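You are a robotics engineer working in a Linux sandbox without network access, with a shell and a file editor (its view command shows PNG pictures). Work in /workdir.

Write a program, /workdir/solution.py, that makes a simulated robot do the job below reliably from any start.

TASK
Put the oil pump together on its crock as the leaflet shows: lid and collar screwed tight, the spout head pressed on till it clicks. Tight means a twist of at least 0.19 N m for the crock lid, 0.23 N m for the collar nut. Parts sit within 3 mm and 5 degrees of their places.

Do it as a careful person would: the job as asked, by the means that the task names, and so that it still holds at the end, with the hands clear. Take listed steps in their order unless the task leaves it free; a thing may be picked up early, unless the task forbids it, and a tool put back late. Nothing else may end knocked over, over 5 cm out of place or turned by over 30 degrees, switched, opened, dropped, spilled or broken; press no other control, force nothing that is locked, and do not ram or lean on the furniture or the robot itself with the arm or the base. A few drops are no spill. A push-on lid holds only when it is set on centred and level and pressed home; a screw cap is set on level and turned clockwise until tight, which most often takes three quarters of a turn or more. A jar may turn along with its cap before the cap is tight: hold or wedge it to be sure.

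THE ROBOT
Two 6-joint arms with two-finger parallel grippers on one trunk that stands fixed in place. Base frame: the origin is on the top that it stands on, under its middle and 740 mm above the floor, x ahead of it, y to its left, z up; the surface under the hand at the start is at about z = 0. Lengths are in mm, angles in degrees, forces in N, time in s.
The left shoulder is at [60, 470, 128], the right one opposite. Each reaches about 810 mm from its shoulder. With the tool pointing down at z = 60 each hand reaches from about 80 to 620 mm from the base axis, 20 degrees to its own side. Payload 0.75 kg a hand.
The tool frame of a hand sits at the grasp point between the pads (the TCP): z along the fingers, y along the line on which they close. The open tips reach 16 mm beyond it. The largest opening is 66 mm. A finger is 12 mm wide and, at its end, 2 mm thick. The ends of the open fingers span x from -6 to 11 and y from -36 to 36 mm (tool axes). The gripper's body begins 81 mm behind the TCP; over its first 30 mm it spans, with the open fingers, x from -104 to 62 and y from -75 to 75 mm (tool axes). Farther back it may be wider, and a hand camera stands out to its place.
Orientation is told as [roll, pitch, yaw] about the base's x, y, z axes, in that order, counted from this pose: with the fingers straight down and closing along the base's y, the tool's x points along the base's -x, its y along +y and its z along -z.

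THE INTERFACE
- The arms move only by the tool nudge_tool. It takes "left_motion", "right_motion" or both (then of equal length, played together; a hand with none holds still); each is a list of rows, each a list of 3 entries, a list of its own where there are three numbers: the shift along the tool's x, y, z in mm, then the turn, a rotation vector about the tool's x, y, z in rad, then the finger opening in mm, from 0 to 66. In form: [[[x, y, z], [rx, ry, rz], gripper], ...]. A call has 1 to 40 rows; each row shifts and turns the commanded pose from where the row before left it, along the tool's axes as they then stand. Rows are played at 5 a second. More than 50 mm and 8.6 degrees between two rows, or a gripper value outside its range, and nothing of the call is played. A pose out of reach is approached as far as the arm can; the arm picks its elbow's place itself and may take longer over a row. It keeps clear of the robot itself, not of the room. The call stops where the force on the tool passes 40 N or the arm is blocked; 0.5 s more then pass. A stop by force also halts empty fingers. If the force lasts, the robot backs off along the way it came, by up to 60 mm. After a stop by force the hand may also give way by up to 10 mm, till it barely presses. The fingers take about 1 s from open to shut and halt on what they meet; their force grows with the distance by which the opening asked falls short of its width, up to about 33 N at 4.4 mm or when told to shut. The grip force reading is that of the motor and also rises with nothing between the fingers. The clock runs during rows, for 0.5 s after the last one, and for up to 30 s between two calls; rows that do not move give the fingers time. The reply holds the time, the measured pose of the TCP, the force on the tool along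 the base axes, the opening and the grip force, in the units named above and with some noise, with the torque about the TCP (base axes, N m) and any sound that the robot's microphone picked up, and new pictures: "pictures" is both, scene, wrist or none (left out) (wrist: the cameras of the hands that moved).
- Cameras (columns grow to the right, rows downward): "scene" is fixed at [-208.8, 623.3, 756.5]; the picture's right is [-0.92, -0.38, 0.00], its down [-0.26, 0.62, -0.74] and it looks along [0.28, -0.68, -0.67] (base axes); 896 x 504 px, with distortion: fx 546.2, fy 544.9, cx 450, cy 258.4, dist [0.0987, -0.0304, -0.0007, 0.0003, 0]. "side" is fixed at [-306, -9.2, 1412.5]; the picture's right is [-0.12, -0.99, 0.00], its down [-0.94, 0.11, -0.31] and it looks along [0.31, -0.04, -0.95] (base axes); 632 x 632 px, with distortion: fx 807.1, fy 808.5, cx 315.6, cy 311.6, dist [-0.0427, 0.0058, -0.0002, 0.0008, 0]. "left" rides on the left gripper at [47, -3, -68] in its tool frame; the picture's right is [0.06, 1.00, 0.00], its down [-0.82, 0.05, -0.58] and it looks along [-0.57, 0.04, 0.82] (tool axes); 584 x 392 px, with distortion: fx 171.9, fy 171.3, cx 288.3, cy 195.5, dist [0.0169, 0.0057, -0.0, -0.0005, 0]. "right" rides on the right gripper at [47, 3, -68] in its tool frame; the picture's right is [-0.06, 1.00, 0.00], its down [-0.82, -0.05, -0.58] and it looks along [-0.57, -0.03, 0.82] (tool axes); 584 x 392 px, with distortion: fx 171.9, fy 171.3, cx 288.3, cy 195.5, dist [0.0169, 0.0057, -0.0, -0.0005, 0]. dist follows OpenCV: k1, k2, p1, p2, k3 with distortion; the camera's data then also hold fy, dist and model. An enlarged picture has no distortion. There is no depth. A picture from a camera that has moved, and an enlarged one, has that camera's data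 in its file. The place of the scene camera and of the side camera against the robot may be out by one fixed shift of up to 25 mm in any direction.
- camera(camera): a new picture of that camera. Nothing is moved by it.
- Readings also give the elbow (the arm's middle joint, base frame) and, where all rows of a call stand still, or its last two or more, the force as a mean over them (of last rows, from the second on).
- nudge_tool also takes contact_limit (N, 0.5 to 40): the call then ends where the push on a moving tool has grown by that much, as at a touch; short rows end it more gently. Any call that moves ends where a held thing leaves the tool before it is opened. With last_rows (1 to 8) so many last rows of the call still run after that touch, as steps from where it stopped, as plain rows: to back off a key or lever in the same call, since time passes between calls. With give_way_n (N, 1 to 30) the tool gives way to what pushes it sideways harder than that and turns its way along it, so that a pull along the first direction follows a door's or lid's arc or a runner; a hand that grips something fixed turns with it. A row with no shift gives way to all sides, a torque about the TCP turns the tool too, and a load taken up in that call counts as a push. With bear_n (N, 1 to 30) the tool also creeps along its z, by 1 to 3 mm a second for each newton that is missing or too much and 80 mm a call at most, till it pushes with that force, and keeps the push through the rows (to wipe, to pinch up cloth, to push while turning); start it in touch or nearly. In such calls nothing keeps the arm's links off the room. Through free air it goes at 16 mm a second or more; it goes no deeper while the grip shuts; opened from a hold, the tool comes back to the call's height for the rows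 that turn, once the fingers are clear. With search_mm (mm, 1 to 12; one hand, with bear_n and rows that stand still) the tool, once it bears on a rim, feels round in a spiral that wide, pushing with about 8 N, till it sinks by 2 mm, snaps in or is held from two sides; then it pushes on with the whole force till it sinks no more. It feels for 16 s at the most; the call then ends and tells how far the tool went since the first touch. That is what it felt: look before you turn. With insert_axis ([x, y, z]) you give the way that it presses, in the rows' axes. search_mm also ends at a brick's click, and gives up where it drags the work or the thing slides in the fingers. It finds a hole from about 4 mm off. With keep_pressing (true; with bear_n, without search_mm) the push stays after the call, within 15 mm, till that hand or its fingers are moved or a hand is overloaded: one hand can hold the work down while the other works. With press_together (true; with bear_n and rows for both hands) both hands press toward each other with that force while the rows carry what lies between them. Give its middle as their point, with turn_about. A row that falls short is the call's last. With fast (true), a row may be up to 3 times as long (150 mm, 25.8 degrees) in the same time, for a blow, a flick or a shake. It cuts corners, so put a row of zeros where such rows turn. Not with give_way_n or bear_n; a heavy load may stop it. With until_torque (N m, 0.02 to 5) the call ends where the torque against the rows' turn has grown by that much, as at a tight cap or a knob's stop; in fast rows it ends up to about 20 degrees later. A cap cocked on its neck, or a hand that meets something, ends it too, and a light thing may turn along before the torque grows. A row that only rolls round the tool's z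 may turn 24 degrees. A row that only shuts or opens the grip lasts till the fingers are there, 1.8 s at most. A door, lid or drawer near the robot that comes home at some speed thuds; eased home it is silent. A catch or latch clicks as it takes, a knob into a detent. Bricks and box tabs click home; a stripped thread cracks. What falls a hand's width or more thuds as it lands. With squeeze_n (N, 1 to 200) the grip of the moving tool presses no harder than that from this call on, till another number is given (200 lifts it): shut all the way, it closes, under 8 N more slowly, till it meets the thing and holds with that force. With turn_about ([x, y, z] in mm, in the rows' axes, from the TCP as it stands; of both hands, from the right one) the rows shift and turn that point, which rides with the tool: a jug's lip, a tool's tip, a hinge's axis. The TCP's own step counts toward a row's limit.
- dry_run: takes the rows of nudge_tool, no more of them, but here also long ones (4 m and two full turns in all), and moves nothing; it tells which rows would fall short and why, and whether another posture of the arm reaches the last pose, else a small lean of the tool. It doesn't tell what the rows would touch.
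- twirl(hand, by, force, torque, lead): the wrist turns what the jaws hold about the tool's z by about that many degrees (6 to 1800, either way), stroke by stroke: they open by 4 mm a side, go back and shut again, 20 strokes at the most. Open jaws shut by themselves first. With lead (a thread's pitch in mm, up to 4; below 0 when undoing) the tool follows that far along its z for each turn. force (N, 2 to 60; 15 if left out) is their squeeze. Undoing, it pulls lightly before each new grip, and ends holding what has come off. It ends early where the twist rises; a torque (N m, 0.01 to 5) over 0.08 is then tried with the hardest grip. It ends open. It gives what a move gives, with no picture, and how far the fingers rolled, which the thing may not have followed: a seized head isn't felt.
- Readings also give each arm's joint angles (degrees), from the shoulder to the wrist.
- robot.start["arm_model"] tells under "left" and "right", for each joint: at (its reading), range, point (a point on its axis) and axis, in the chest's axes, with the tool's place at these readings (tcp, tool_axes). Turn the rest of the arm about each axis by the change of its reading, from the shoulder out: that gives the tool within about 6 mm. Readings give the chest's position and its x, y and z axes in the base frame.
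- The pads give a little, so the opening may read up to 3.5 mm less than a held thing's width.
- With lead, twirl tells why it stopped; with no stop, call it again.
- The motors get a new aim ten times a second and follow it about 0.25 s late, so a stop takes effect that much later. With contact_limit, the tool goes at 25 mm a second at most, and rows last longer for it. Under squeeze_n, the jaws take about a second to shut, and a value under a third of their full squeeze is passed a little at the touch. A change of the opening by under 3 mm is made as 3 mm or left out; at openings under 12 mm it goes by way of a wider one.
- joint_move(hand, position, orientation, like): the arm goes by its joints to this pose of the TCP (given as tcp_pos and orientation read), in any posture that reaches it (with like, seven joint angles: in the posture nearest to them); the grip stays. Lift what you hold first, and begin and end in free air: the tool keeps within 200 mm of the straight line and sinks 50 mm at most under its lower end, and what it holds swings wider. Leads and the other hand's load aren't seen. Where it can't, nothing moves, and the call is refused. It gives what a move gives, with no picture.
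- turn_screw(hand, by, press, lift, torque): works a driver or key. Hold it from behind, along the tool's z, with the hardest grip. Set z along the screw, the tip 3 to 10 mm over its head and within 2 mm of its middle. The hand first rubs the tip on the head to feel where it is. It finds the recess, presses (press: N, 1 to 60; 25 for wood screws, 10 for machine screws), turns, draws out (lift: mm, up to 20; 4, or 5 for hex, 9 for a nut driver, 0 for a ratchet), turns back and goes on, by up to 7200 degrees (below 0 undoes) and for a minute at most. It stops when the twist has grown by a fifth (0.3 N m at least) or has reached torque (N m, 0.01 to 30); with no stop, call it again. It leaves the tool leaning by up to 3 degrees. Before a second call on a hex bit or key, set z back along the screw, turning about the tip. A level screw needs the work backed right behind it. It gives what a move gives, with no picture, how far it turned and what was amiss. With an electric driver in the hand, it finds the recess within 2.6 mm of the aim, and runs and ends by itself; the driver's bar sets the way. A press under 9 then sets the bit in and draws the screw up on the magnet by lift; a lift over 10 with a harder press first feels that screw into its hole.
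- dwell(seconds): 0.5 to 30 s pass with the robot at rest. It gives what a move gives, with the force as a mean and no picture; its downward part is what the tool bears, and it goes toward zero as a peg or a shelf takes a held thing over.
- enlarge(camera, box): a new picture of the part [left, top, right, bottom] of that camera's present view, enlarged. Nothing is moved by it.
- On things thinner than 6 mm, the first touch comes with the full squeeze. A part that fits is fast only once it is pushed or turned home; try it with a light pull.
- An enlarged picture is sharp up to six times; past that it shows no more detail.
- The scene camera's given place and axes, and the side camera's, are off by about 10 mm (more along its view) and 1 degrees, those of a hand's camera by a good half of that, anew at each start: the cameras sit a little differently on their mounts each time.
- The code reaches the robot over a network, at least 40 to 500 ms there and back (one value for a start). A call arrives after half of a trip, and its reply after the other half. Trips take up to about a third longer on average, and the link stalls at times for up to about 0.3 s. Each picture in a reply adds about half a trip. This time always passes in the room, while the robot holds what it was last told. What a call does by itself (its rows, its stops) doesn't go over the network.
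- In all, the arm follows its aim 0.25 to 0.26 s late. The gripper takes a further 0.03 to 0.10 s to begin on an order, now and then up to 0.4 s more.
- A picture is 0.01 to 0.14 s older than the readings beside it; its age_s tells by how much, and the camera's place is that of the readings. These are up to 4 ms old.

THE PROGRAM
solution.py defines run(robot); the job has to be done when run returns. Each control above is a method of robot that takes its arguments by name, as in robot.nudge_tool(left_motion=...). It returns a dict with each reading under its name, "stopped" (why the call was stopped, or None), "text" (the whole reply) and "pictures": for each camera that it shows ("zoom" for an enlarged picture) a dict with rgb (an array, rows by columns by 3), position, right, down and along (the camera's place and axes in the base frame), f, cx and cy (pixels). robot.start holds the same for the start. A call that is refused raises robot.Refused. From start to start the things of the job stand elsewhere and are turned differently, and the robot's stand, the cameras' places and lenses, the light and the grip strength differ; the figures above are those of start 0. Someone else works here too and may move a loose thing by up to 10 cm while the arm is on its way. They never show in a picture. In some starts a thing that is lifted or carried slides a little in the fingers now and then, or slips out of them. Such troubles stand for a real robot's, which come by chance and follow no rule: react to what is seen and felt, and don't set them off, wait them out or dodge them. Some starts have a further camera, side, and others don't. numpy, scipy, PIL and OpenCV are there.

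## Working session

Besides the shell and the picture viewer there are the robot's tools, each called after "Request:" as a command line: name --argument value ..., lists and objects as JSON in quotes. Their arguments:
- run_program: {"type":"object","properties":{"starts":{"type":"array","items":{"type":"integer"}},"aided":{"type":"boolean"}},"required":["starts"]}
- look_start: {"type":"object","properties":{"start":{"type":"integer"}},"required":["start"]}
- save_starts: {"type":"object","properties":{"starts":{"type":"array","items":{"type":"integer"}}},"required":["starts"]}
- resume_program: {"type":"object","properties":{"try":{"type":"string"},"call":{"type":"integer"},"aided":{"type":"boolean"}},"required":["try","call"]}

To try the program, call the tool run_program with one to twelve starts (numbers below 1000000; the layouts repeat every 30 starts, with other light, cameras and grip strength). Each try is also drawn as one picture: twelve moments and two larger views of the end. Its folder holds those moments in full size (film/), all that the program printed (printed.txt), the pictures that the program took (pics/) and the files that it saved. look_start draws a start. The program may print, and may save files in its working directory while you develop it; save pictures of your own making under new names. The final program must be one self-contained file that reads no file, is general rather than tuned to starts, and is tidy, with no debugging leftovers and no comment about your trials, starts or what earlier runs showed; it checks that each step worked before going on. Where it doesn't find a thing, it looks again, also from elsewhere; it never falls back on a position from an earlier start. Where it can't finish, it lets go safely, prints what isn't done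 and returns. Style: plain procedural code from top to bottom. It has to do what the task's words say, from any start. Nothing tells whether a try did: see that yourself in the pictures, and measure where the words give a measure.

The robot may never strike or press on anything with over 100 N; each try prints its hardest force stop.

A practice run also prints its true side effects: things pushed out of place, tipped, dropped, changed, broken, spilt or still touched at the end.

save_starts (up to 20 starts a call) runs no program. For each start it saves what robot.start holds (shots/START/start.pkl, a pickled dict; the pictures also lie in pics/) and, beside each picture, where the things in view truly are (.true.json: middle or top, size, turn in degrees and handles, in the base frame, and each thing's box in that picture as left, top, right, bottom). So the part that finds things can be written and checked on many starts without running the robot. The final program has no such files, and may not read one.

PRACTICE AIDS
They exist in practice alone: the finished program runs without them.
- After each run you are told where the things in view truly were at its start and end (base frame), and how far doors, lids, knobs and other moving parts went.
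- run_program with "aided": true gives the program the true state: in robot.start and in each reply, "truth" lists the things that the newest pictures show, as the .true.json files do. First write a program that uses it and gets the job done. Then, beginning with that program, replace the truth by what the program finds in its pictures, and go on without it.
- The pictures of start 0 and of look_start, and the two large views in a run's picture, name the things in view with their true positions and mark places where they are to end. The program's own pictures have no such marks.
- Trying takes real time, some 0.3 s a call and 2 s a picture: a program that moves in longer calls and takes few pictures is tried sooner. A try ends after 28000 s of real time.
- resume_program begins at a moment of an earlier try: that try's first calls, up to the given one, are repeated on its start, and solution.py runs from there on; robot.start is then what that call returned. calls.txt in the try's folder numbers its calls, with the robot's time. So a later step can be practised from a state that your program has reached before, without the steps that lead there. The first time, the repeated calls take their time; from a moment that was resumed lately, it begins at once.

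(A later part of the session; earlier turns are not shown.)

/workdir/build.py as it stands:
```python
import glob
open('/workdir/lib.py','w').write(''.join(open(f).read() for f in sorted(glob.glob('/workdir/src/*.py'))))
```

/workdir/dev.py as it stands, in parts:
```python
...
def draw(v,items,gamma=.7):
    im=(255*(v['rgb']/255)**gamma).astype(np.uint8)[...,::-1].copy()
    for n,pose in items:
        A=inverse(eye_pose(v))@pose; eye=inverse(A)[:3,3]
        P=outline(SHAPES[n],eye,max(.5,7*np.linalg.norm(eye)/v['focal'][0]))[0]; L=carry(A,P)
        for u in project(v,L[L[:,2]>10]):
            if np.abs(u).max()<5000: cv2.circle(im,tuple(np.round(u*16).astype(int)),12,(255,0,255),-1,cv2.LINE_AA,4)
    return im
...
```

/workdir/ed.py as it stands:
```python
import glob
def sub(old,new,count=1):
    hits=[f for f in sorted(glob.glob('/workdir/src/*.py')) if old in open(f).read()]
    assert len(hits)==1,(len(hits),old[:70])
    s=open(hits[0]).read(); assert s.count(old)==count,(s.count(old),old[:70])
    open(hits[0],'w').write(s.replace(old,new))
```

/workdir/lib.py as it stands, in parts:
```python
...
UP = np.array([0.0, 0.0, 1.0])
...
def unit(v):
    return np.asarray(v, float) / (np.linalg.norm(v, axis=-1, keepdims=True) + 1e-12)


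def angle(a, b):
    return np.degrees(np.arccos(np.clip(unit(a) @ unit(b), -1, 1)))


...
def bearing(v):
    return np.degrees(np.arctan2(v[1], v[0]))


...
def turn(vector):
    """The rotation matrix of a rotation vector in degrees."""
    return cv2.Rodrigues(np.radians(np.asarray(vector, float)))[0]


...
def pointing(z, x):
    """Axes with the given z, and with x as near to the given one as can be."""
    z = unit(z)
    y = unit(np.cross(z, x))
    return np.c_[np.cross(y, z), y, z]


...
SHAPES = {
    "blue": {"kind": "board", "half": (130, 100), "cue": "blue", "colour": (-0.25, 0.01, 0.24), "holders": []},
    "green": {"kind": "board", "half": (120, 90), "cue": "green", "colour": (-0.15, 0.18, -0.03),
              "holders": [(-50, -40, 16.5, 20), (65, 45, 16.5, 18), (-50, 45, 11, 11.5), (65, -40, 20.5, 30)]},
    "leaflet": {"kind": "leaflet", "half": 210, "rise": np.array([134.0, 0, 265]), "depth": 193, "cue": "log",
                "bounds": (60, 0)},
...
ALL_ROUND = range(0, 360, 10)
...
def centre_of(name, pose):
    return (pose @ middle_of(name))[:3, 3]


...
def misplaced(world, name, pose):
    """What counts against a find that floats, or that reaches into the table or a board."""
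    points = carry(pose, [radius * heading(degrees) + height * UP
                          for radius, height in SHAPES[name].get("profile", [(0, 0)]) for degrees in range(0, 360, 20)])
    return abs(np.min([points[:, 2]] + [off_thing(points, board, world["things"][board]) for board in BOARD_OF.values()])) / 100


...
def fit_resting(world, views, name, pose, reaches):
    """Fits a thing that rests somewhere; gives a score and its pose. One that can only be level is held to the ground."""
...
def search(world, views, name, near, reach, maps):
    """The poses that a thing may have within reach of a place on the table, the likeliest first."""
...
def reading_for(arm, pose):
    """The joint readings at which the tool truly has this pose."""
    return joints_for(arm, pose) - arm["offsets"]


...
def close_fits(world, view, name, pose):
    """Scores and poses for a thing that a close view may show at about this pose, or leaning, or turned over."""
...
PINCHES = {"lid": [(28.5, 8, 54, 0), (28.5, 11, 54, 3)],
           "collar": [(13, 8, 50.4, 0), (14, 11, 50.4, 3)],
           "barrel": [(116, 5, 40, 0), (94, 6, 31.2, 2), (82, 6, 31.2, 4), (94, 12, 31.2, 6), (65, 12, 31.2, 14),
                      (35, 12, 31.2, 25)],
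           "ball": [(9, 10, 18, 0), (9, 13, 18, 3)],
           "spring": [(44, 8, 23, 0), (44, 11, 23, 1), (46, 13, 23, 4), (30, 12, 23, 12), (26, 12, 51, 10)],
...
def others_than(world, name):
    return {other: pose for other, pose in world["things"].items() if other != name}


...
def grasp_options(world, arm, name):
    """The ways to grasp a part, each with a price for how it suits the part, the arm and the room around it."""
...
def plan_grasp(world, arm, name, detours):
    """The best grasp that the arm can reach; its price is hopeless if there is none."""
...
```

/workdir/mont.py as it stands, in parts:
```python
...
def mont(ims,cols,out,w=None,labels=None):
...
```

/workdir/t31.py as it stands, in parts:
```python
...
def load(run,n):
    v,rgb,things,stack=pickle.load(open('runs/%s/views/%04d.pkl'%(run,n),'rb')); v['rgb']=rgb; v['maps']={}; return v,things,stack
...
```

View /workdir/runs/046_start26/film.png

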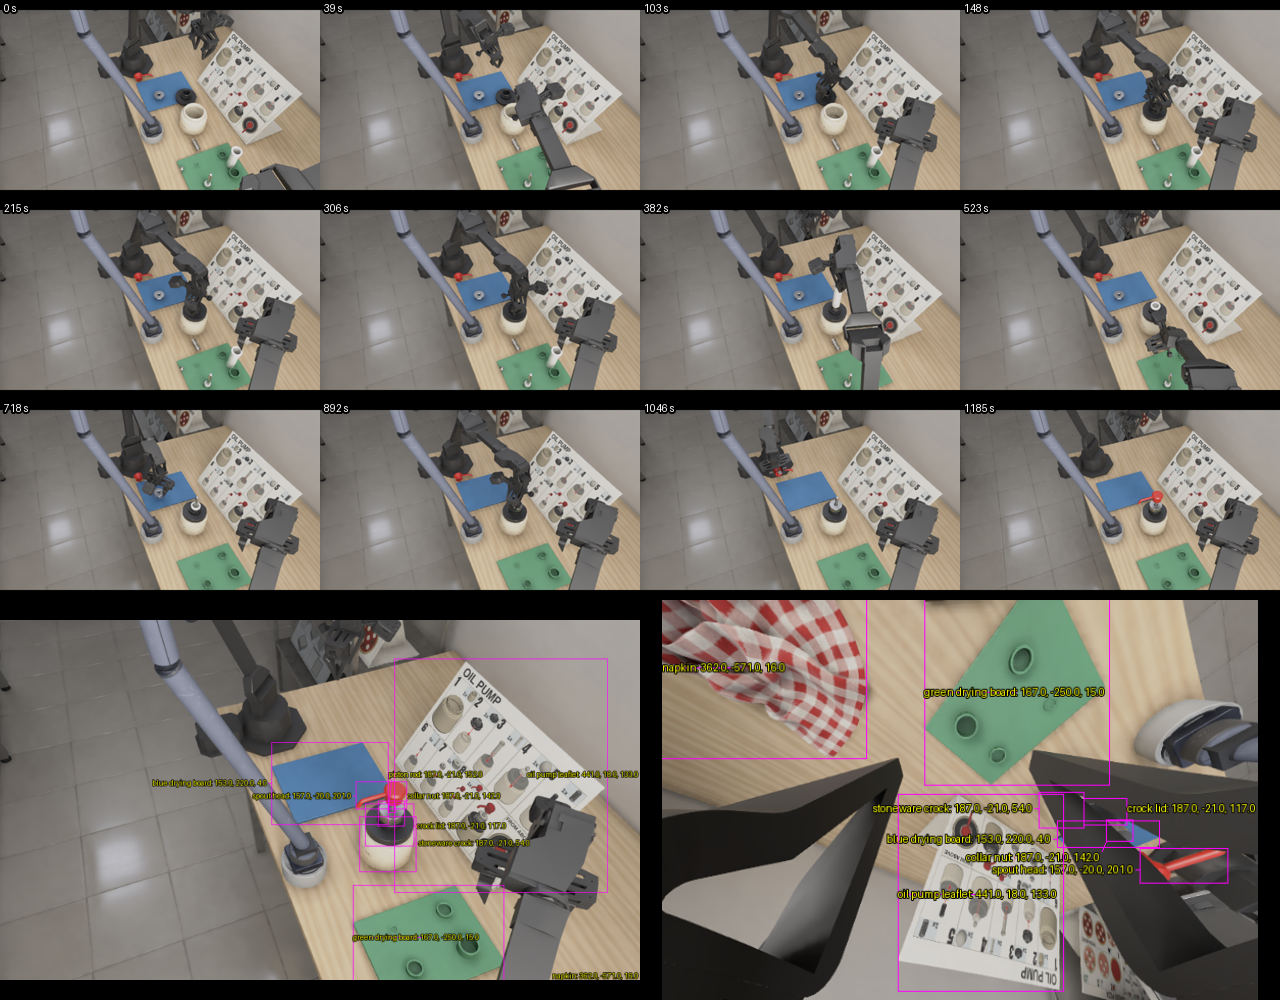

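```bash
cd /workdir && cat src/d_find.py; sed -n 1,60p t23.py; cat t31.py; ls runs/043_start185; grep -n "score lid\|EXC\|truth lid" runs/043_start185/trace.txt | head -40
```

```text
# ---------------------------------------------------------------- finding things

CELL, STOREY = 2.0, 5.0


def refit(views, parts, about, deviations, reaches, hiders=()):
    """Fits things, given as (name, pose), to these views as one body; gives its move and the share of edges found.

    The deviations are those of a turn and a shift of the frame about."""
    pairs, seen_at = [], []
    for view in views:
        eye = inverse(eye_pose(view))
        for name, pose in parts:
            others = [(SHAPES[other], inverse(pose) @ at) for other, at in [*parts, *hiders] if other != name]
            pairs.append((view, SHAPES[name], others))
            seen_at.append((eye @ about, inverse(about) @ pose))
    values, support = fit_edges(pairs, lambda values: [eye @ step(values) @ pose for eye, pose in seen_at], deviations, reaches)
    return about @ step(values) @ inverse(about), share_found(support)


def mean_over(views, kind, points):
    """The mean of a layer at these points of the room, over the views that show them."""
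    total, count = 0, 0
    for view in views:
        local = carry(inverse(eye_pose(view)), points)
        pixels = project(view, local)
        seen = sample(view, "free", pixels) * (local[..., 2] > 20)
        if kind == "grain":
            uu, uv, vv = np.moveaxis(sample(view, kind, pixels, 1.3), -1, 0)
            du, dv = (np.gradient(pixels[..., k], axis=1) + 1j * np.gradient(pixels[..., k], axis=0) for k in (0, 1))
            size = uu * abs(du) ** 2 + 2 * uv * (du * dv.conj()).real + vv * abs(dv) ** 2
            values = (uu * du * du + 2 * uv * du * dv + vv * dv * dv) / (size + 1e-6) * (uu + vv)
        else:
            values = sample(view, kind, pixels)
        total, count = total + seen.T * values.T, count + seen.T
    return (total / (count + (0.7 if kind == "grain" else 0.01))).T


def table_map(views, kind, xs, ys, height):
    """A map from above at this height. In that of the grain, an edge is a complex number of twice its angle."""
    return mean_over(views, kind, np.stack(np.broadcast_arrays(xs[None], ys[:, None], height), -1)).astype(np.complex64)


def pattern(name, pose):
    """What a thing shows from above, as points with weights: its edges, and its colour against the ground around it."""
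    shape = SHAPES[name]
    local, tangents = outline(shape, carry(inverse(pose), pose[:3, 3] + 400 * UP), shape["bounds"][0] / 5)
    points, tangents = carry(pose, local), tangents @ pose[:3, :3].T
    turns = -(tangents[:, 0] - 1j * tangents[:, 1]) ** 2
    if shape["kind"] == "leaflet":
        outward = np.cross(tangents, np.cross(pose[:3, :3] @ shape["rise"], pose[:3, 1]))
        inner, outer = points - 10 * unit(outward), points + 10 * unit(outward)
    else:
        ways = np.array([heading(degrees) for degrees in range(0, 360, 20)])
        corners = points[(points @ ways.T).argmax(0)] + 7 * ways
        outer = np.vstack([corners + share * (np.roll(corners, 1, 0) - corners) for share in (0, 0.33, 0.67)])
        axis = np.where(np.hypot(local[:, :1], local[:, 1:2]) < shape["bounds"][0] + 1, local * UP, local * [1, 0, 1])
        inner = carry(pose, 0.6 * local + 0.4 * axis)[::3]
    colour = "red" if name == "spout" else "grey"
    return [("grain", points, turns / abs(turns).sum()), (colour, inner, np.full(len(inner), 0.4 / len(inner))),
            (colour, outer, np.full(len(outer), -0.4 / len(outer)))]


def off_others(world, points, name):
    """The distance of points from the robot and from all things but the boards and the named one with what is on it."""
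    own = world["stack"] if name in world["stack"] else [name]
    return np.min([off_robot(points)] + [off_thing(points, other, pose) for other, pose in world["things"].items()
                                         if other not in own and SHAPES[other]["kind"] != "board"], 0)


def candidates(world, views, name, rest, near, reach, maps):
    """The two poses of one way of resting, within reach of a place on the table, that suit the views best."""
    roll, pitch, height, yaws = rest
    poses = [frame((ground + height) * UP, turn([0, 0, yaw]) @ turn([roll, pitch, 0])) @ inverse(middle_of(name))
             for yaw in yaws for ground in ([0] if name in ("leaflet", "crock") else [0, BOARD_TOP])]
    border, size = int((250 if name == "leaflet" else 100) / CELL), int(2 * reach / CELL)
    xs, ys = (near[k] - reach + CELL * np.arange(-border, size + border) for k in (0, 1))
    scores = np.zeros((len(poses), size, size), np.float32)
    for pose, score in zip(poses, scores):
        for kind, points, weights in pattern(name, pose):
            for (x, y, z), weight in zip(np.round(points / [CELL, CELL, STOREY]).astype(int), weights.astype(np.complex64)):
                if (kind, z, border) not in maps:
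                    maps[kind, z, border] = table_map(views, kind, xs, ys, z * STOREY)
                score += (weight * maps[kind, z, border][border + y:, border + x:][:size, :size]).real
    places = np.stack(np.broadcast_arrays(xs[None, border:-border], ys[border:-border, None], 0), -1)
    best = scores.max(0) - (off_others(world, places + height * UP, name) < 5) - remoteness(places, near)
    for _ in range(2):
        column, line = cv2.minMaxLoc(best)[3]
        cv2.circle(best, (column, line), 9, -9, -1)
        yield shifted(poses[scores[:, line, column].argmax()], places[line, column])


def remoteness(points, near):
    """What counts against a find that lies far from where the thing was looked for."""
    return np.maximum(np.linalg.norm((points - near)[..., :2], axis=-1) - 150, 0) / 1000


def ground_under(world, point):
    """The height of what a thing stands on at this place."""
    on_board = min(off_thing(np.r_[point[:2], 0], name, world["things"][name]) for name in BOARD_OF.values()) < 4.5
    return BOARD_TOP if on_board else 0.0


def misplaced(world, name, pose):
    """What counts against a find that floats, or that reaches into the table or a board."""
    points = carry(pose, [radius * heading(degrees) + height * UP
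                          for radius, height in SHAPES[name].get("profile", [(0, 0)]) for degrees in range(0, 360, 20)])
    return abs(np.min([points[:, 2]] + [off_thing(points, board, world["things"][board]) for board in BOARD_OF.values()])) / 100


def fit_coil(world, view, pose):
    """Fits a lying spring by the close-set glints of its turns, as its flanks only mirror the table.

    The picture is laid on a plane a little above its axis, since the side nearer the camera looms larger."""
    near, steps, radius = centre_of("spring", pose), np.arange(-60, 60.1, 0.5), SHAPES["spring"]["bounds"][0]
    height = ground_under(world, near) + radius + 3
    grid = np.stack(np.broadcast_arrays(near[0] + steps[None], near[1] + steps[:, None], height), -1)
    coil = mean_over([view], "log", grid)[..., 2].astype(np.float32)
    for operation, size in ((cv2.MORPH_TOPHAT, 7), (cv2.MORPH_CLOSE, 11), (cv2.MORPH_OPEN, 15)):
        coil = cv2.morphologyEx(coil, operation, cv2.getStructuringElement(cv2.MORPH_ELLIPSE, (size, size)))
    coil = ramp(coil, 0.1, 0.3)
    weights = 1e-9 + coil * (np.linalg.norm(grid - grid.reshape(-1, 3)[blurred(coil, 20).argmax()], axis=-1) < 42)
    centre = np.average(grid.reshape(-1, 3), 0, weights.ravel())
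    axis = np.linalg.eigh(np.cov(grid.reshape(-1, 3).T, aweights=weights.ravel()))[1][:, -1]
    yaw = bearing(axis) + 180 * (axis @ pose[:3, 2] < 0)
    beyond = (np.abs(((grid - centre) @ turn([0, 0, yaw]))[..., :2]) - [26, 8]).max(-1)
    stations = np.linspace(-19, 19, 11)
    grounds = np.array([ground_under(world, centre + station * heading(yaw)) for station in stations])
    level, slope = min(((grounds - slope * stations).max() + abs(slope), slope) for slope in np.linspace(-0.3, 0.3, 13))
    pose = frame(np.r_[centre[:2], level + radius], pointing(heading(yaw) + slope * UP, UP))
    return 0.12 + coil[beyond < 0].mean() - coil[abs(beyond - 5) < 5].mean(), pose @ inverse(middle_of("spring"))


def fit_resting(world, views, name, pose, reaches):
    """Fits a thing that rests somewhere; gives a score and its pose. One that can only be level is held to the ground."""
    if name == "leaflet":
        deviations = [0.01, 0.01, 3, 8, 8, 1]
    elif name == "spring" and is_lying(pose):
        deviations, centre = [0.01, 0.01, 4, 5, 5, 0.1], centre_of(name, pose)
        centre[2] = ground_under(world, centre) + SHAPES[name]["bounds"][0]
        pose = frame(centre, pointing(pose[:3, 2] * [1, 1, 0], UP)) @ inverse(middle_of(name))
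    elif name in ("lid", "collar", "spout") or angle(pose[:3, 2], UP) > 8:
        deviations = [4, 4, 4, 5, 5, 2]
    else:
        deviations = [0.01, 0.01, 0.01, 5, 5, 0.1]
        pose = frame(np.r_[pose[:2, 3], 0 if name == "crock" else ground_under(world, pose[:3, 3])])
    change, support = refit(views, [(name, pose)], frame(centre_of(name, pose)), deviations, reaches)
    pose = change @ pose
    contrast = sum(mean_over(views, kind, points) @ weights for kind, points, weights in pattern(name, pose)[1:])
    return support + contrast, pose


def search(world, views, name, near, reach, maps):
    """The poses that a thing may have within reach of a place on the table, the likeliest first."""
    rests = RESTS["lid on the crock" if name == "lid" and name in world["stack"] else name]
    found = [fit_resting(world, views, name, pose, [8, 6, 6, 4, 4, 3, 2, 1.5])
             for rest in rests for pose in candidates(world, views, name, rest, near, reach, maps)]
    found.sort(key=lambda entry: remoteness(entry[1][:3, 3], near) + misplaced(world, name, entry[1]) - entry[0])
    return [pose for _, pose in found]
from bore import *
import glob
lib.can_reach=lambda *a:True
for f in sys.argv[1:]:
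    w,T,scene,n=pickle.load(open(f,'rb')); name=f.split('_')[-2]; w['tried']=[]; w.setdefault('clicked',False)
    if name not in w['things']: continue
    arm=arm_for(w,name,w['last seen'][name]); s=f[5:-4]
    for a in (arm,w['arms'][OTHER[arm['name']]]):
        o=plan_grasp(w,a,name,0)
        if 'tool' not in o: s+=' | NONE'; continue
        gb=min(off_thing(carry(backed(o['tool'],b),BODY),k,p).min() for k,p in w['things'].items() for b in (0,55))
        gf=min(off_thing(carry(backed(o['tool'],b),finger_points(o['opening'])),k,p).min() for k,p in w['things'].items() for b in (0,25))
        s+=' | %s %.1f %s lean %.0f tilt %.0f h%s gaps %.1f %.1f'%(a['name'],o['price'],o['route'],angle(o['held'][:3,2],-UP),angle(o['tool'][:3,2],-UP),o['height'],gb,gf)
        if o['price']<35: break
    print(s,flush=True)
from dev import *
def load(run,n):
    v,rgb,things,stack=pickle.load(open('runs/%s/views/%04d.pkl'%(run,n),'rb')); v['rgb']=rgb; v['maps']={}; return v,things,stack
if __name__=='__main__':
    prof=[(21.9,0),(24.6,0),(25.2,0.8),(25.2,22.5),(8.2,22.5),(6.6,20.7),(6.6,19.5),(8.2,18),(20.6,18),(20.6,1.5)]
    SHAPES['collar']=lathe(prof,(1,6,8))
    ims=[]
    for n,c,tl in [(419,(41,94,15),10),(422,(41,94,15),10),(440,(41,94,15),10),(453,(41,94,15),10),(507,(28,92,12),0),(511,(28,92,12),0)]:
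        v,things,_=load('037_start92',n); best=None
        for az in range(0,360,60):
            pose=frame(c,turn(tl*heading(az))@turn([180,0,0]))@inverse(middle_of('collar'))
            ch,s=refit([v],[('collar',pose)],frame(c),[4,4,4,5,5,2],[8,6,4,3,2,1,0.7])
            if best is None or s>best[0]: best=(s,ch@pose)
        print(n,'%.2f'%best[0],centre_of('collar',best[1]),angle(best[1][:3,2],UP),v['rgb'].shape)
        ims.append(draw(v,[('collar',best[1])],1))
    mont(ims,3,'v/a.png',584)
calls.txt
film
film.png
pics
plays.pkl
printed.txt
s
solution.py
trace.txt
views
w_lid_118.pkl
w_lid_175.pkl
w_lid_232.pkl
w_lid_288.pkl
w_lid_34.pkl
w_lid_60.pkl
7:[39]   score lid 1 0.98 [184.1 220.4   8.9] tilt 0 sunk 0.5
9:[39]   score lid 1 0.98 [184.1 220.4   8.9] tilt 0 sunk 0.5
13:[42]   score lid 1 0.96 [184.3 221.5   8.9] tilt 0 sunk 0.7
15:[42]   score lid 1 0.79 [184.7 220.9   7.4] tilt 3 sunk 3.6
23:[59]   EXC Mishap('the lid slipped out of the fingers')
24:[59]   truth lid [263.0, -82.0, 30.0] yaw -152.0 tilt 138 [-30.0, 90.0] {}
30:[66]   score lid 3 0.39 [274.1 -87.9   0.8] tilt 13 sunk 11.1
31:[66]   score lid 3 0.48 [268.  -79.2  31.3] tilt 23 sunk 11.1
34:[68]   score lid 1 0.42 [268.8 -79.9  32.3] tilt 23 sunk 12.3
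36:[68]   score lid 1 0.50 [269.1 -72.5  54.3] tilt 30 sunk 29.1
39:[70]   score lid 1 0.27 [278.5 -87.8   1.1] tilt 14 sunk 11.1
41:[70]   score lid 1 0.37 [272.5 -85.8  14.6] tilt 17 sunk 0.6
44:[71]   score lid 1 0.37 [272.6 -85.9  14.4] tilt 17 sunk 0.1
46:[71]   score lid 1 0.32 [274.  -81.1  25.3] tilt 14 sunk 12.8
49:[109]   score lid 1 0.27 [276.4 -68.2  -3.2] tilt 12 sunk 13.6
51:[109]   score lid 1 0.31 [278.6 -71.2  20.9] tilt 42 sunk 13.3
54:[110]   score lid 1 0.43 [273.  -73.1  30.1] tilt 44 sunk 5.3
56:[110]   score lid 1 0.49 [269.8 -65.   55.5] tilt 52 sunk 15.5
59:[112]   score lid 1 0.27 [246.4 -90.4  -9.4] tilt 6 sunk 14.5
61:[112]   score lid 1 0.29 [246.7 -95.2 -12. ] tilt 13 sunk 23.3
64:[114]   score lid 1 0.34 [307.7 201.6  -3.3] tilt 11 sunk 13.3
66:[114]   score lid 1 0.33 [302.8 194.2 -15.6] tilt 18 sunk 31.0
69:[116]   score lid 1 0.37 [303.6 173.1 -16.9] tilt 4 sunk 20.4
71:[116]   score lid 1 0.34 [303.1 173.7 -19.7] tilt 6 sunk 25.2
72:[116]   EXC Mishap('the lid is nowhere to be seen')
73:[116]   truth lid [263.0, -82.0, 30.0] yaw -152.0 tilt 138 [-30.0, 90.0] {}
79:[124]   score lid 3 0.43 [271.6 -86.2   4.8] tilt 8 sunk 2.4
80:[124]   score lid 3 0.48 [267.6 -78.7  31.1] tilt 19 sunk 14.2
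83:[126]   score lid 1 0.43 [269.7 -87.1  10.6] tilt 12 sunk 0.1
85:[126]   score lid 1 0.32 [272.9 -90.    1.8] tilt 15 sunk 11.7
88:[128]   score lid 1 0.49 [267.8 -78.   36.9] tilt 21 sunk 19.1
90:[128]   score lid 1 0.47 [267.2 -75.3  45.1] tilt 14 sunk 32.5
93:[166]   score lid 1 0.28 [275.2 -69.3  -3.2] tilt 14 sunk 15.8
95:[166]   score lid 1 0.38 [271.3 -71.1  30.8] tilt 44 sunk 4.0
98:[167]   score lid 1 0.41 [273.  -74.4  34.4] tilt 46 sunk 1.8
100:[167]   score lid 1 0.48 [269.8 -70.8  47.4] tilt 51 sunk 8.0
103:[169]   score lid 1 0.26 [247.  -88.2  -8.8] tilt 6 sunk 14.5
105:[169]   score lid 1 0.29 [248.  -92.7 -15.5] tilt 13 sunk 26.8
108:[171]   score lid 1 0.34 [305.9 200.7  -2.3] tilt 11 sunk 12.1
110:[171]   score lid 1 0.34 [303.1 196.7 -10. ] tilt 16 sunk 23.9
```

```bash
cd /workdir && cat src/b_view.py
```

```text
# ---------------------------------------------------------------- pictures

def camera_pose(picture):
    return frame(picture["position"], pointing(picture["along"], picture["right"]))


def make_view(picture, arm=None):
    """A picture with its lens and, from a hand's camera, the arm's state when it was taken."""
    view = {"rgb": picture["rgb"], "given": camera_pose(picture), "maps": {},
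            "focal": np.array([picture["f"], picture.get("fy", picture["f"])], float),
            "centre": np.array([picture["cx"], picture["cy"]], float), "dist": picture.get("dist"),
            "arm": arm, "width": None, "slack": np.zeros(6)}
    if arm is not None:
        view["joints"] = joints_for(arm, view["given"] @ inverse(arm["mount"]), arm["joints"])
        view["width"], view["read"] = arm["width"], arm["read"]
    return view


def camera_on_tool(arm):
    return arm["mount"] @ step(arm["mount_error"])


def eye_pose(view):
    """The calibrated pose of a view's camera."""
    if view["arm"] is None:
        return view["given"] @ step(view["slack"])
    return true_tool(view["arm"], view["joints"] + view["slack"]) @ camera_on_tool(view["arm"])


def project(view, points):
    """The pixels of points that are given in the camera's frame."""
    xy = points[..., :2] / np.maximum(points[..., 2:], 1.0)
    if view["dist"] is not None:
        k1, k2, p1, p2, k3 = view["dist"]
        x, y = xy[..., 0], xy[..., 1]
        r2 = np.minimum(x * x + y * y, 2.0 if view["arm"] is None else 5.0)
        xy = xy * (1 + r2 * (k1 + r2 * (k2 + r2 * k3)))[..., None] + np.stack(
            [2 * p1 * x * y + p2 * (r2 + 2 * x * x), p1 * (r2 + 2 * y * y) + 2 * p2 * x * y], -1)
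    return xy * view["focal"] + view["centre"]


def blurred(image, blur):
    return cv2.GaussianBlur(image, (0, 0), blur) if blur else image


def ramp(values, low, high):
    return np.clip((values - low) / (high - low), 0, 1).astype(np.float32)


def free_map(view):
    """1 where the picture shows the room, 0 where the hand's own fingers are."""
    free = np.ones(view["rgb"].shape[:2], np.uint8)
    if view["width"] is not None:
        tool = inverse(camera_on_tool(view["arm"]))
        for sign in (-1, 1):
            corners = (FINGER + [0, view["width"] / 2, 0]) * [1, sign, 1]
            pixels = project(dict(view, dist=None), carry(tool, corners))
            cv2.fillConvexPoly(free, cv2.convexHull(np.clip(pixels, -9000, 9000).astype(np.int32)), 0)
    return cv2.erode(free, np.ones((7, 7)), borderValue=0).astype(np.float32)


def log_map(view):
    return np.log(np.arange(15, 271, dtype=np.float32))[view["rgb"]]


def colour_map(view, kind):
    """How much each pixel looks like the given kind of surface, from 0 to 1."""
    red, green, blue = cv2.split(blurred(log_map(view), 0.8) - view["arm"]["cast"])
    if kind == "green":
        return ramp(green - red, -0.15, 0.3) * ramp(green - blue, -0.05, 0.1)
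    if kind == "blue":
        return ramp(blue - red, -0.25, 0.45) * ramp(blue - green, -0.15, 0.05)
    if kind == "red":
        return ramp(red - green, 0.35, 0.7)
    if kind == "grey":
        return ramp(np.abs(red - blue) + np.abs(2 * green - red - blue), 0.32, 0.08)
    return (np.float32(5.6) - np.maximum(np.maximum(red, green), blue)) / 2


def grain_map(view):
    """The direction and the strength of the edge at each pixel, as the three entries of a tensor."""
    dx, dy = (cv2.Sobel(blurred(log_map(view), 0.8), -1, *order) / 8 for order in ((1, 0), (0, 1)))
    tensor = np.stack([dx * dx, dx * dy, dy * dy], -1).sum(2)
    return tensor * (free_map(view) / (tensor[..., 0] + tensor[..., 2] + 0.05 ** 2))[..., None]


def sample(view, kind, pixels, blur=0.0):
    """A map of a picture at these pixels, zero outside it; the last map of each kind is kept, in 16 bits."""
    if view["maps"].get(kind, [None])[0] != blur:
        maker = {"free": free_map, "log": log_map, "grain": grain_map}.get(kind)
        view["maps"][kind] = blur, np.int16(4096 * blurred(maker(view) if maker else colour_map(view, kind), blur))
    image, count = view["maps"][kind][1], pixels.size // 2
    grid = np.pad(np.float32(np.clip(pixels, -9, 9999)).reshape(-1, 2), ((0, 256 - count % 256), (0, 0)))
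    values = cv2.remap(image, grid.reshape(-1, 256, 2), None, cv2.INTER_LINEAR).reshape(len(grid), -1)
    return values[:count].reshape(pixels.shape[:-1] + image.shape[2:]) / np.float32(4096)


# ---------------------------------------------------------------- outlines of the things

def lathe(profile, faint=()):
    """A solid of revolution from its section (radius, height); the circles in faint show no edge."""
    profile = np.array(profile, float)
    inside = np.zeros((int(profile[:, 1].max() * 4) + 9, int(profile[:, 0].max() * 4) + 5), np.uint8)
    cv2.fillPoly(inside, [np.round((profile + [0, 1]) * 64).astype(np.int32)], 1, shift=4)
    inside = cv2.erode(inside, np.ones((3, 3), np.uint8), borderType=cv2.BORDER_REPLICATE) > 0
    drums = [(max(r0, r1), z0, z1) for (r0, z0), (r1, z1) in zip(profile, profile[1:]) if z1 > z0]
    return {"kind": "lathe", "profile": profile, "faint": faint, "inside": inside, "drums": drums, "cue": "log",
            "bounds": profile.max(0), "size": float(np.hypot(2 * profile[:, 0].max(), profile[:, 1].max()))}


def hidden_by(shape, points, eye):
    """Which points lie behind or in a solid of revolution; all in the solid's frame."""
    way = unit(eye - points)
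    nearest = np.maximum(-((points - [0, 0, shape["profile"][:, 1].max() / 2]) * way).sum(1) - shape["size"] / 2, 0)
    distance = nearest[:, None] + np.r_[np.arange(0.8, 6, 0.8), np.arange(6, shape["size"], 2.0)]
    ray = points[:, None] + way[:, None] * distance[..., None]
    rows, columns = shape["inside"].shape
    row = np.clip((ray[..., 2] * 4 + 4.5).astype(int), 0, rows - 1)
    column = np.clip((np.hypot(ray[..., 0], ray[..., 1]) * 4 + 0.5).astype(int), 0, columns - 1)
    return shape["inside"][row, column].any(1)


def lathe_outline(shape, eye, gap):
    """The circles and the flanks of a solid of revolution that can be seen from the eye."""
    profile, points, tangents = shape["profile"], [], []
    for index, (radius, height) in enumerate(profile):
        if radius > 0 and index not in shape["faint"]:
            around = np.linspace(0, 2 * np.pi, max(16, int(2 * np.pi * radius / gap)), endpoint=False)
            points.append(np.c_[radius * np.cos(around), radius * np.sin(around), height + 0 * around])
            tangents.append(np.c_[-np.sin(around), np.cos(around), 0 * around])
    for (r0, z0), (r1, z1) in zip(profile[:-1], profile[1:]):
        if z1 - z0 < 2:
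            continue
        cosine = (r0 + (r1 - r0) / (z1 - z0) * (eye[2] - z0)) / (np.hypot(eye[0], eye[1]) + 1e-6)
        if abs(cosine) < 1:
            count = max(1, int((z1 - z0) / gap * np.hypot(*unit(eye - [0, 0, z0])[:2])))
            for sign in (-1, 1):
                out = heading(bearing(eye) + sign * np.degrees(np.arccos(cosine)))
                along = (r1 - r0) * out + (z1 - z0) * UP
                points.append(r0 * out + z0 * UP + np.outer((np.arange(count) + 0.5) / count, along))
                tangents.append(np.tile(unit(along), (count, 1)))
    points, tangents = np.vstack(points), np.vstack(tangents)
    seen = ~hidden_by(shape, points, eye)
    return points[seen], tangents[seen]


def board_outline(shape, eye, gap):
    """A board's outline against the table, counterclockwise; its edges are rounded."""
    points, tangents = [], []
    for index in range(4):
        out, along = heading(90 * index), heading(90 * index + 90)
        half, length = shape["half"][index % 2] - BOARD_ROUNDING, shape["half"][1 - index % 2] - 6
        height = BOARD_ROUNDING if eye @ out > half else BOARD_TOP - BOARD_ROUNDING
        middle = half * out + height * UP
        middle = middle + BOARD_ROUNDING * unit(np.cross(along, eye - middle))
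        steps = np.arange(-length, length, 2 * gap)
        points.append(middle + np.outer(steps, along))
        tangents.append(np.tile(along, (len(steps), 1)))
    return np.vstack(points), np.vstack(tangents)


def along_lines(lines, gap):
    """Points and directions along straight lines, each given by its two ends."""
    counts = [max(1, int(np.linalg.norm(end - begin) / gap)) for begin, end in lines]
    return (np.vstack([begin + np.outer((np.arange(n) + 0.5) / n, end - begin) for (begin, end), n in zip(lines, counts)]),
            np.vstack([np.tile(unit(end - begin), (n, 1)) for (begin, end), n in zip(lines, counts)]))


def finger_outline(shape, gap):
    """The edges of both fingers that the hand's camera sees against the room, counterclockwise."""
    corners = FINGER + [0, shape["width"] / 2, 0]
    chain = np.array([0.6 * corners[2] + 0.4 * corners[6], corners[2], corners[0], corners[1],
                      0.6 * corners[1] + 0.4 * corners[5]])
    mirrored = chain[::-1] * [1, -1, 1]
    return along_lines(list(zip(chain[:-1], chain[1:])) + list(zip(mirrored[:-1], mirrored[1:])), gap)


def leaflet_outline(shape, gap):
    """The foot of the leaflet's face and the lower part of its sides."""
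    left, right = np.array([[0, shape["half"], 0], [0, -shape["half"], 0.0]])
    return along_lines([(left + 0.4 * shape["rise"], left), (left, right), (right, right + 0.4 * shape["rise"])], gap)


def ball_outline(shape, eye, gap):
    """The rim of a disc that faces the eye."""
    radius, height = shape["disc"]
    axes = pointing(eye - height * UP, [1, 0.1, 0])
    rim = np.array([heading(degrees) for degrees in range(0, 360, 12)])
    return height * UP + radius * rim @ axes.T, np.cross(UP, rim) @ axes.T


def tube_outline(shape, eye, gap):
    """The flanks of the spout's tube."""
    lines = []
    for begin, end in zip(shape["tube"][:-1], shape["tube"][1:]):
        aside = shape["bore"] * unit(np.cross(end - begin, eye - begin))
        lines += [(begin + aside, end + aside), (end - aside, begin - aside)]
    points, tangents = along_lines(lines, gap)
    seen = ~hidden_by(shape, points, eye)
    return points[seen], tangents[seen]


def outline(shape, eye, gap):
    """Points on a thing's visible edges and the edges' directions, in the thing's frame."""
    if shape["kind"] == "board":
        return board_outline(shape, eye, gap)
    if shape["kind"] == "fingers":
        return finger_outline(shape, gap)
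    if shape["kind"] == "leaflet":
        return leaflet_outline(shape, gap)
    if shape["kind"] == "ball":
        return ball_outline(shape, eye, gap)
    parts = [lathe_outline(shape, eye, gap)] + ([tube_outline(shape, eye, gap)] if "tube" in shape else [])
    return np.vstack([part[0] for part in parts]), np.vstack([part[1] for part in parts])


# ---------------------------------------------------------------- fitting outlines to pictures

def edge_profiles(view, shape, seen_at, reach, hiders=()):
    """The edge strength across a thing's outline, as far as reach (mm) to either side of it.

    The hiders are shapes that may be in front of it, with their poses in its frame."""
    eye = inverse(seen_at)[:3, 3]
    pixel = np.linalg.norm(eye) / view["focal"][0]
    points, tangents = outline(shape, eye, max(1.0, 4 * pixel, reach / 3))
    local = carry(seen_at, points)
    pixels = project(view, local)
    keep = (local[:, 2] > 15) & (sample(view, "free", pixels) > 0.99)
    for other, other_at in hiders:
        keep[keep] = ~hidden_by(other, carry(inverse(other_at), points[keep]), carry(inverse(other_at), eye))
    if keep.sum() < 6:
        return None
    points, tangents, local, pixels = points[keep], tangents[keep], local[keep], pixels[keep]
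    motion = np.stack([project(view, local + 0.1 * axis) - pixels for axis in seen_at[:3, :3].T], 1) * 10
    along = unit(np.einsum("nk,nkj->nj", tangents, motion))
    across = np.c_[-along[:, 1], along[:, 0]]
    pull = np.einsum("nkj,nj->nk", motion, across)
    scale = np.median(np.linalg.norm(pull, axis=1))
    spacing = max(0.5, max(reach * scale, 3.0) / 12)
    offsets = np.arange(-25, 26) * spacing
    blur = 0.8 * 2 ** np.round(np.log2(max(spacing, 1.0)))
    lines = pixels[:, None] + across[:, None] * offsets[:, None]
    values = sum(sample(view, shape["cue"], lines + shift * along[:, None], blur) for shift in (-1.7, 0, 1.7)) / 3
    change = values[:, 2:] - values[:, :-2]
    strength = np.linalg.norm(change, axis=2) if change.ndim == 3 else np.maximum(-0.3 * change, 0)
    strength *= sample(view, "free", lines)[:, 1:-1] > 0.99
    before, peak, after = strength[:, :-2], strength[:, 1:-1], strength[:, 2:]
    is_peak = (peak > before) & (peak >= after) & (before > 0) & (after > 0)
    places = offsets[2:-2] + spacing * 0.5 * (before - after) / np.minimum(before - 2 * peak + after, -1e-9) * is_peak
    return {"jacobian": np.c_[np.radians(np.cross(points, pull)), pull], "places": places, "pixels": pixels,
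            "worth": is_peak * peak ** 2 / (peak ** 2 + 0.035 ** 2), "spread": max(reach * scale, 1.2),
            "noise": max(0.5, 0.15 * scale, 0.2 * reach * scale), "points": points, "across": across}


def nearest_edges(edges, moved, spread):
    """For each outline point, the place and the weight of the edge that suits it best."""
    weights = edges["worth"] * np.exp(-0.5 * ((edges["places"] - moved[:, None]) / spread) ** 2)
    rows, best = np.arange(len(moved)), weights.argmax(1)
    return edges["places"][rows, best], weights[rows, best]


def fit_edges(pairs, place, deviations, reaches, values=None):
    """Finds the values with which the things' outlines lie on the pictures' edges.

    pairs lists (view, shape, hiders), and place(values) gives each shape's pose in its view's
    camera. The values are drawn toward zero by their standard deviations. Returns the values
    and, for each pair, the share of the outline that found an edge and the count of its points."""
    deviations = np.asarray(deviations, float)
    values = np.zeros(len(deviations)) if values is None else values.copy()
    for reach in reaches:
        poses = place(values)
        back = [inverse(pose) for pose in poses]
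        slopes = np.zeros((len(pairs), 6, len(values)))
        for index in range(len(values)):
            moved = np.array(back) @ np.array(place(values + 1e-3 * (np.arange(len(values)) == index)))
            slopes[:, :3, index] = np.degrees(moved[:, [2, 0, 1], [1, 2, 0]]) * 1e3
            slopes[:, 3:, index] = moved[:, :3, 3] * 1e3
        found = [edge_profiles(view, shape, pose, reach * shape.get("closeness", 1), hiders)
                 for (view, shape, hiders), pose in zip(pairs, poses)]
        change, support = np.zeros(len(values)), np.zeros((len(pairs), 2))
        for narrowing in (1.0, 0.85, 0.7, 0.6, 0.5, 0.5):
            matrix, vector = np.diag(deviations ** -2), -values / deviations ** 2
            for index, (edges, slope) in enumerate(zip(found, slopes)):
                if edges is not None:
                    jacobian = edges["jacobian"]
                    places, weights = nearest_edges(edges, jacobian @ (slope @ change), edges["spread"] * narrowing)
                    support[index] = weights.mean(), len(weights)
                    weighted = jacobian.T * weights / edges["noise"] ** 2
                    matrix += slope.T @ (weighted @ jacobian) @ slope
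                    vector += slope.T @ (weighted @ places)
            change = np.linalg.solve(matrix, vector)
        values += change
    place(values)
    return values, support


def share_found(support):
    """The share of all outline points of a fit that found an edge."""
    return support[:, 0] @ support[:, 1] / (support[:, 1].sum() + 5)
```

```bash
cd /workdir && cp -r src src_bak10 && cat > e7.py <<'EOF'
from ed import sub
sub('''    "lid": [(0, 0, 23, [0])],
    "lid on the crock"''','''    "lid": [(0, 0, 23, [0]), (0, 30, 45, range(0, 360, 20)), (0, 90, 51, ALL_ROUND), (0, 137, 30.6, ALL_ROUND)],
    "lid on the crock"''')
sub('''# Where the width is the spring's length, it is taken by its ends.
''','')
sub('''(30, 12, 23, 12), (26, 12, 51, 10)],''','''(30, 12, 23, 12)],''')
sub('''BODY = np.array([(x, y, -81)''','''# The same for pinches along the axis: the spring by its ends, an overturned lid by its edge.
END_PINCHES = {"spring": [(26, 12, 51, 10)], "lid": [(9, 47, 18, 10)]}
BODY = np.array([(x, y, -81)''')
sub('''    for height, depth, width, price in PINCHES[name]:
        endwise = name == "spring" and width == SHAPES[name]["bounds"][1]
''','''    for height, depth, width, price in PINCHES[name] + END_PINCHES.get(name, []):
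        endwise = (height, depth, width, price) not in PINCHES[name]
''')
sub('''    """The poses in which a held part may be set down on the board, "upright" or "lying", and a price for each."""
    held, others = grasp["held"], others_than(world, name)
    attitude = np.eye(3) if route == "upright" else pointing(held[:3, 2] * held[2, 2] - UP, held[:3, 2]).T @ held[:3, :3]
''','''    """The poses in which a held part may be set down on the board in the way that route names, and a price for each.

    A lid that is held by its edge is set down tipped, and settles by itself."""
    held, others = grasp["held"], others_than(world, name)
    attitude = {"upright": np.eye(3), "tipped": turn(35 * unit(np.cross(UP, held[2, :3]))),
                "lying": pointing(held[:3, 2] * held[2, 2] - UP, held[:3, 2]).T @ held[:3, :3]}[route]
''')
sub('''    for route, extra in (("upright", 15), ("lying", 30 + 20 * detours)):''','''    for route, extra in (("upright", 15), ("tipped" if name == "lid" else "lying", 30 + 20 * detours)):''')
EOF
python e7.py && python build.py && cat > t50.py <<'EOF'
from t31 import *
lib.can_reach=lambda *a:True
w,T,scene,n=pickle.load(open('runs/043_start185/w_lid_60.pkl','rb')); w['tried']=[]
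import glob
ns=sorted(int(f[-8:-4]) for f in glob.glob('runs/043_start185/views/*.pkl')); print([k for k in ns if 58<k<75])
vs=[load('043_start185',k)[0] for k in (62,64,66)]
t=time.time(); P=search(w,vs,'lid',w['last seen']['lid'],180,{}); print(time.time()-t)
for p in P: print(centre_of('lid',p),angle(p[:3,2],UP),fit_resting(w,vs,'lid',p,[1.5])[0],misplaced(w,'lid',p))
v=load('043_start185',68)[0]; s,p=max(close_fits(w,v,'lid',P[0]),key=lambda f:f[0]); print(s,centre_of('lid',p),angle(p[:3,2],UP),bearing(p[:3,2]))
mont([draw(x,[('lid',P[0])]) for x in vs]+[draw(v,[('lid',p)])],2,'v/a.png',584)
w['things']['lid']=p
for a in w['arms'].values():
    o=plan_grasp(w,a,'lid',0); print(a['name'],o['price'],o.get('route'),o.get('height'), 'tool' in o and (angle(o['tool'][:3,2],-UP),reading_for(a,o['tool'])))
    print([(round(x['price']),x['height']) for x in grasp_options(w,a,'lid')[:10]])
EOF
python t50.py
```

```text
[62, 64, 66, 68, 70, 71]
2.661068916320801
[270.8 -82.5  31.8] 137.28352734908168 0.8823739668056951 0.013200411646335014
[263.3 -86.6  23.2] 147.43000161206567 0.7465349207937277 0.06756763689939924
[269.7 -99.8  42.4] 97.04261213616974 0.5702389082728331 0.07411294495041922
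[249.5 -75.   54.3] 47.595072014733795 0.47983167196779536 0.012020862704205514
[261.  -63.5  49.9] 54.21810293070956 0.5045015079679612 0.045378977070237025
[261.2 -85.3  52.5] 23.40909289520065 0.48084279090695825 0.11094537865727006
[274.9 -82.6  23.2] 13.484166182863907 0.3901136897177244 0.11081693309011632
[201.6 -56.1  56.1] 88.58272228751184 0.33519376159093894 0.04534149821665061
1.0468628373571764 [271.7 -83.1  32.1] 137.1665611002702 -50.08467254500347
left 200 None None False
[]
right 128.17184838301992 tipped 9 (58.58331342063492, array([ 47.9,   5.5, 141. , 121. ,  34.1, -84.2]))
[(97, 9)]
```

```bash
cd /workdir && cmp solution.py final_046.py && echo same && wc -l solution.py lib.py && diff solution.py lib.py | head -150; ls runs | tail -15
```

```text
same
  1860 solution.py
  1864 lib.py
  3724 total
506c506
<     "lid": [(0, 0, 23, [0])],
---
>     "lid": [(0, 0, 23, [0]), (0, 30, 45, range(0, 360, 20)), (0, 90, 51, ALL_ROUND), (0, 137, 30.6, ALL_ROUND)],
1175d1174
< # Where the width is the spring's length, it is taken by its ends.
1181c1180
<            "spring": [(44, 8, 23, 0), (44, 11, 23, 1), (46, 13, 23, 4), (30, 12, 23, 12), (26, 12, 51, 10)],
---
>            "spring": [(44, 8, 23, 0), (44, 11, 23, 1), (46, 13, 23, 4), (30, 12, 23, 12)],
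1183a1183,1184
> # The same for pinches along the axis: the spring by its ends, an overturned lid by its edge.
> END_PINCHES = {"spring": [(26, 12, 51, 10)], "lid": [(9, 47, 18, 10)]}
1268c1269,1271
<     """The poses in which a held part may be set down on the board, "upright" or "lying", and a price for each."""
---
>     """The poses in which a held part may be set down on the board in the way that route names, and a price for each.
> 
>     A lid that is held by its edge is set down tipped, and settles by itself."""
1270c1273,1274
<     attitude = np.eye(3) if route == "upright" else pointing(held[:3, 2] * held[2, 2] - UP, held[:3, 2]).T @ held[:3, :3]
---
>     attitude = {"upright": np.eye(3), "tipped": turn(35 * unit(np.cross(UP, held[2, :3]))),
>                 "lying": pointing(held[:3, 2] * held[2, 2] - UP, held[:3, 2]).T @ held[:3, :3]}[route]
1285,1286c1289,1290
<     for height, depth, width, price in PINCHES[name]:
<         endwise = name == "spring" and width == SHAPES[name]["bounds"][1]
---
>     for height, depth, width, price in PINCHES[name] + END_PINCHES.get(name, []):
>         endwise = (height, depth, width, price) not in PINCHES[name]
1316c1320
<     for route, extra in (("upright", 15), ("lying", 30 + 20 * detours)):
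---
>     for route, extra in (("upright", 15), ("tipped" if name == "lid" else "lying", 30 + 20 * detours)):
045_start217
045_start218
045_start219
045_start220
045_start221
046_start20
046_start21
046_start22
046_start23
046_start24
046_start25
046_start26
046_start27
046_start28
046_start29
```

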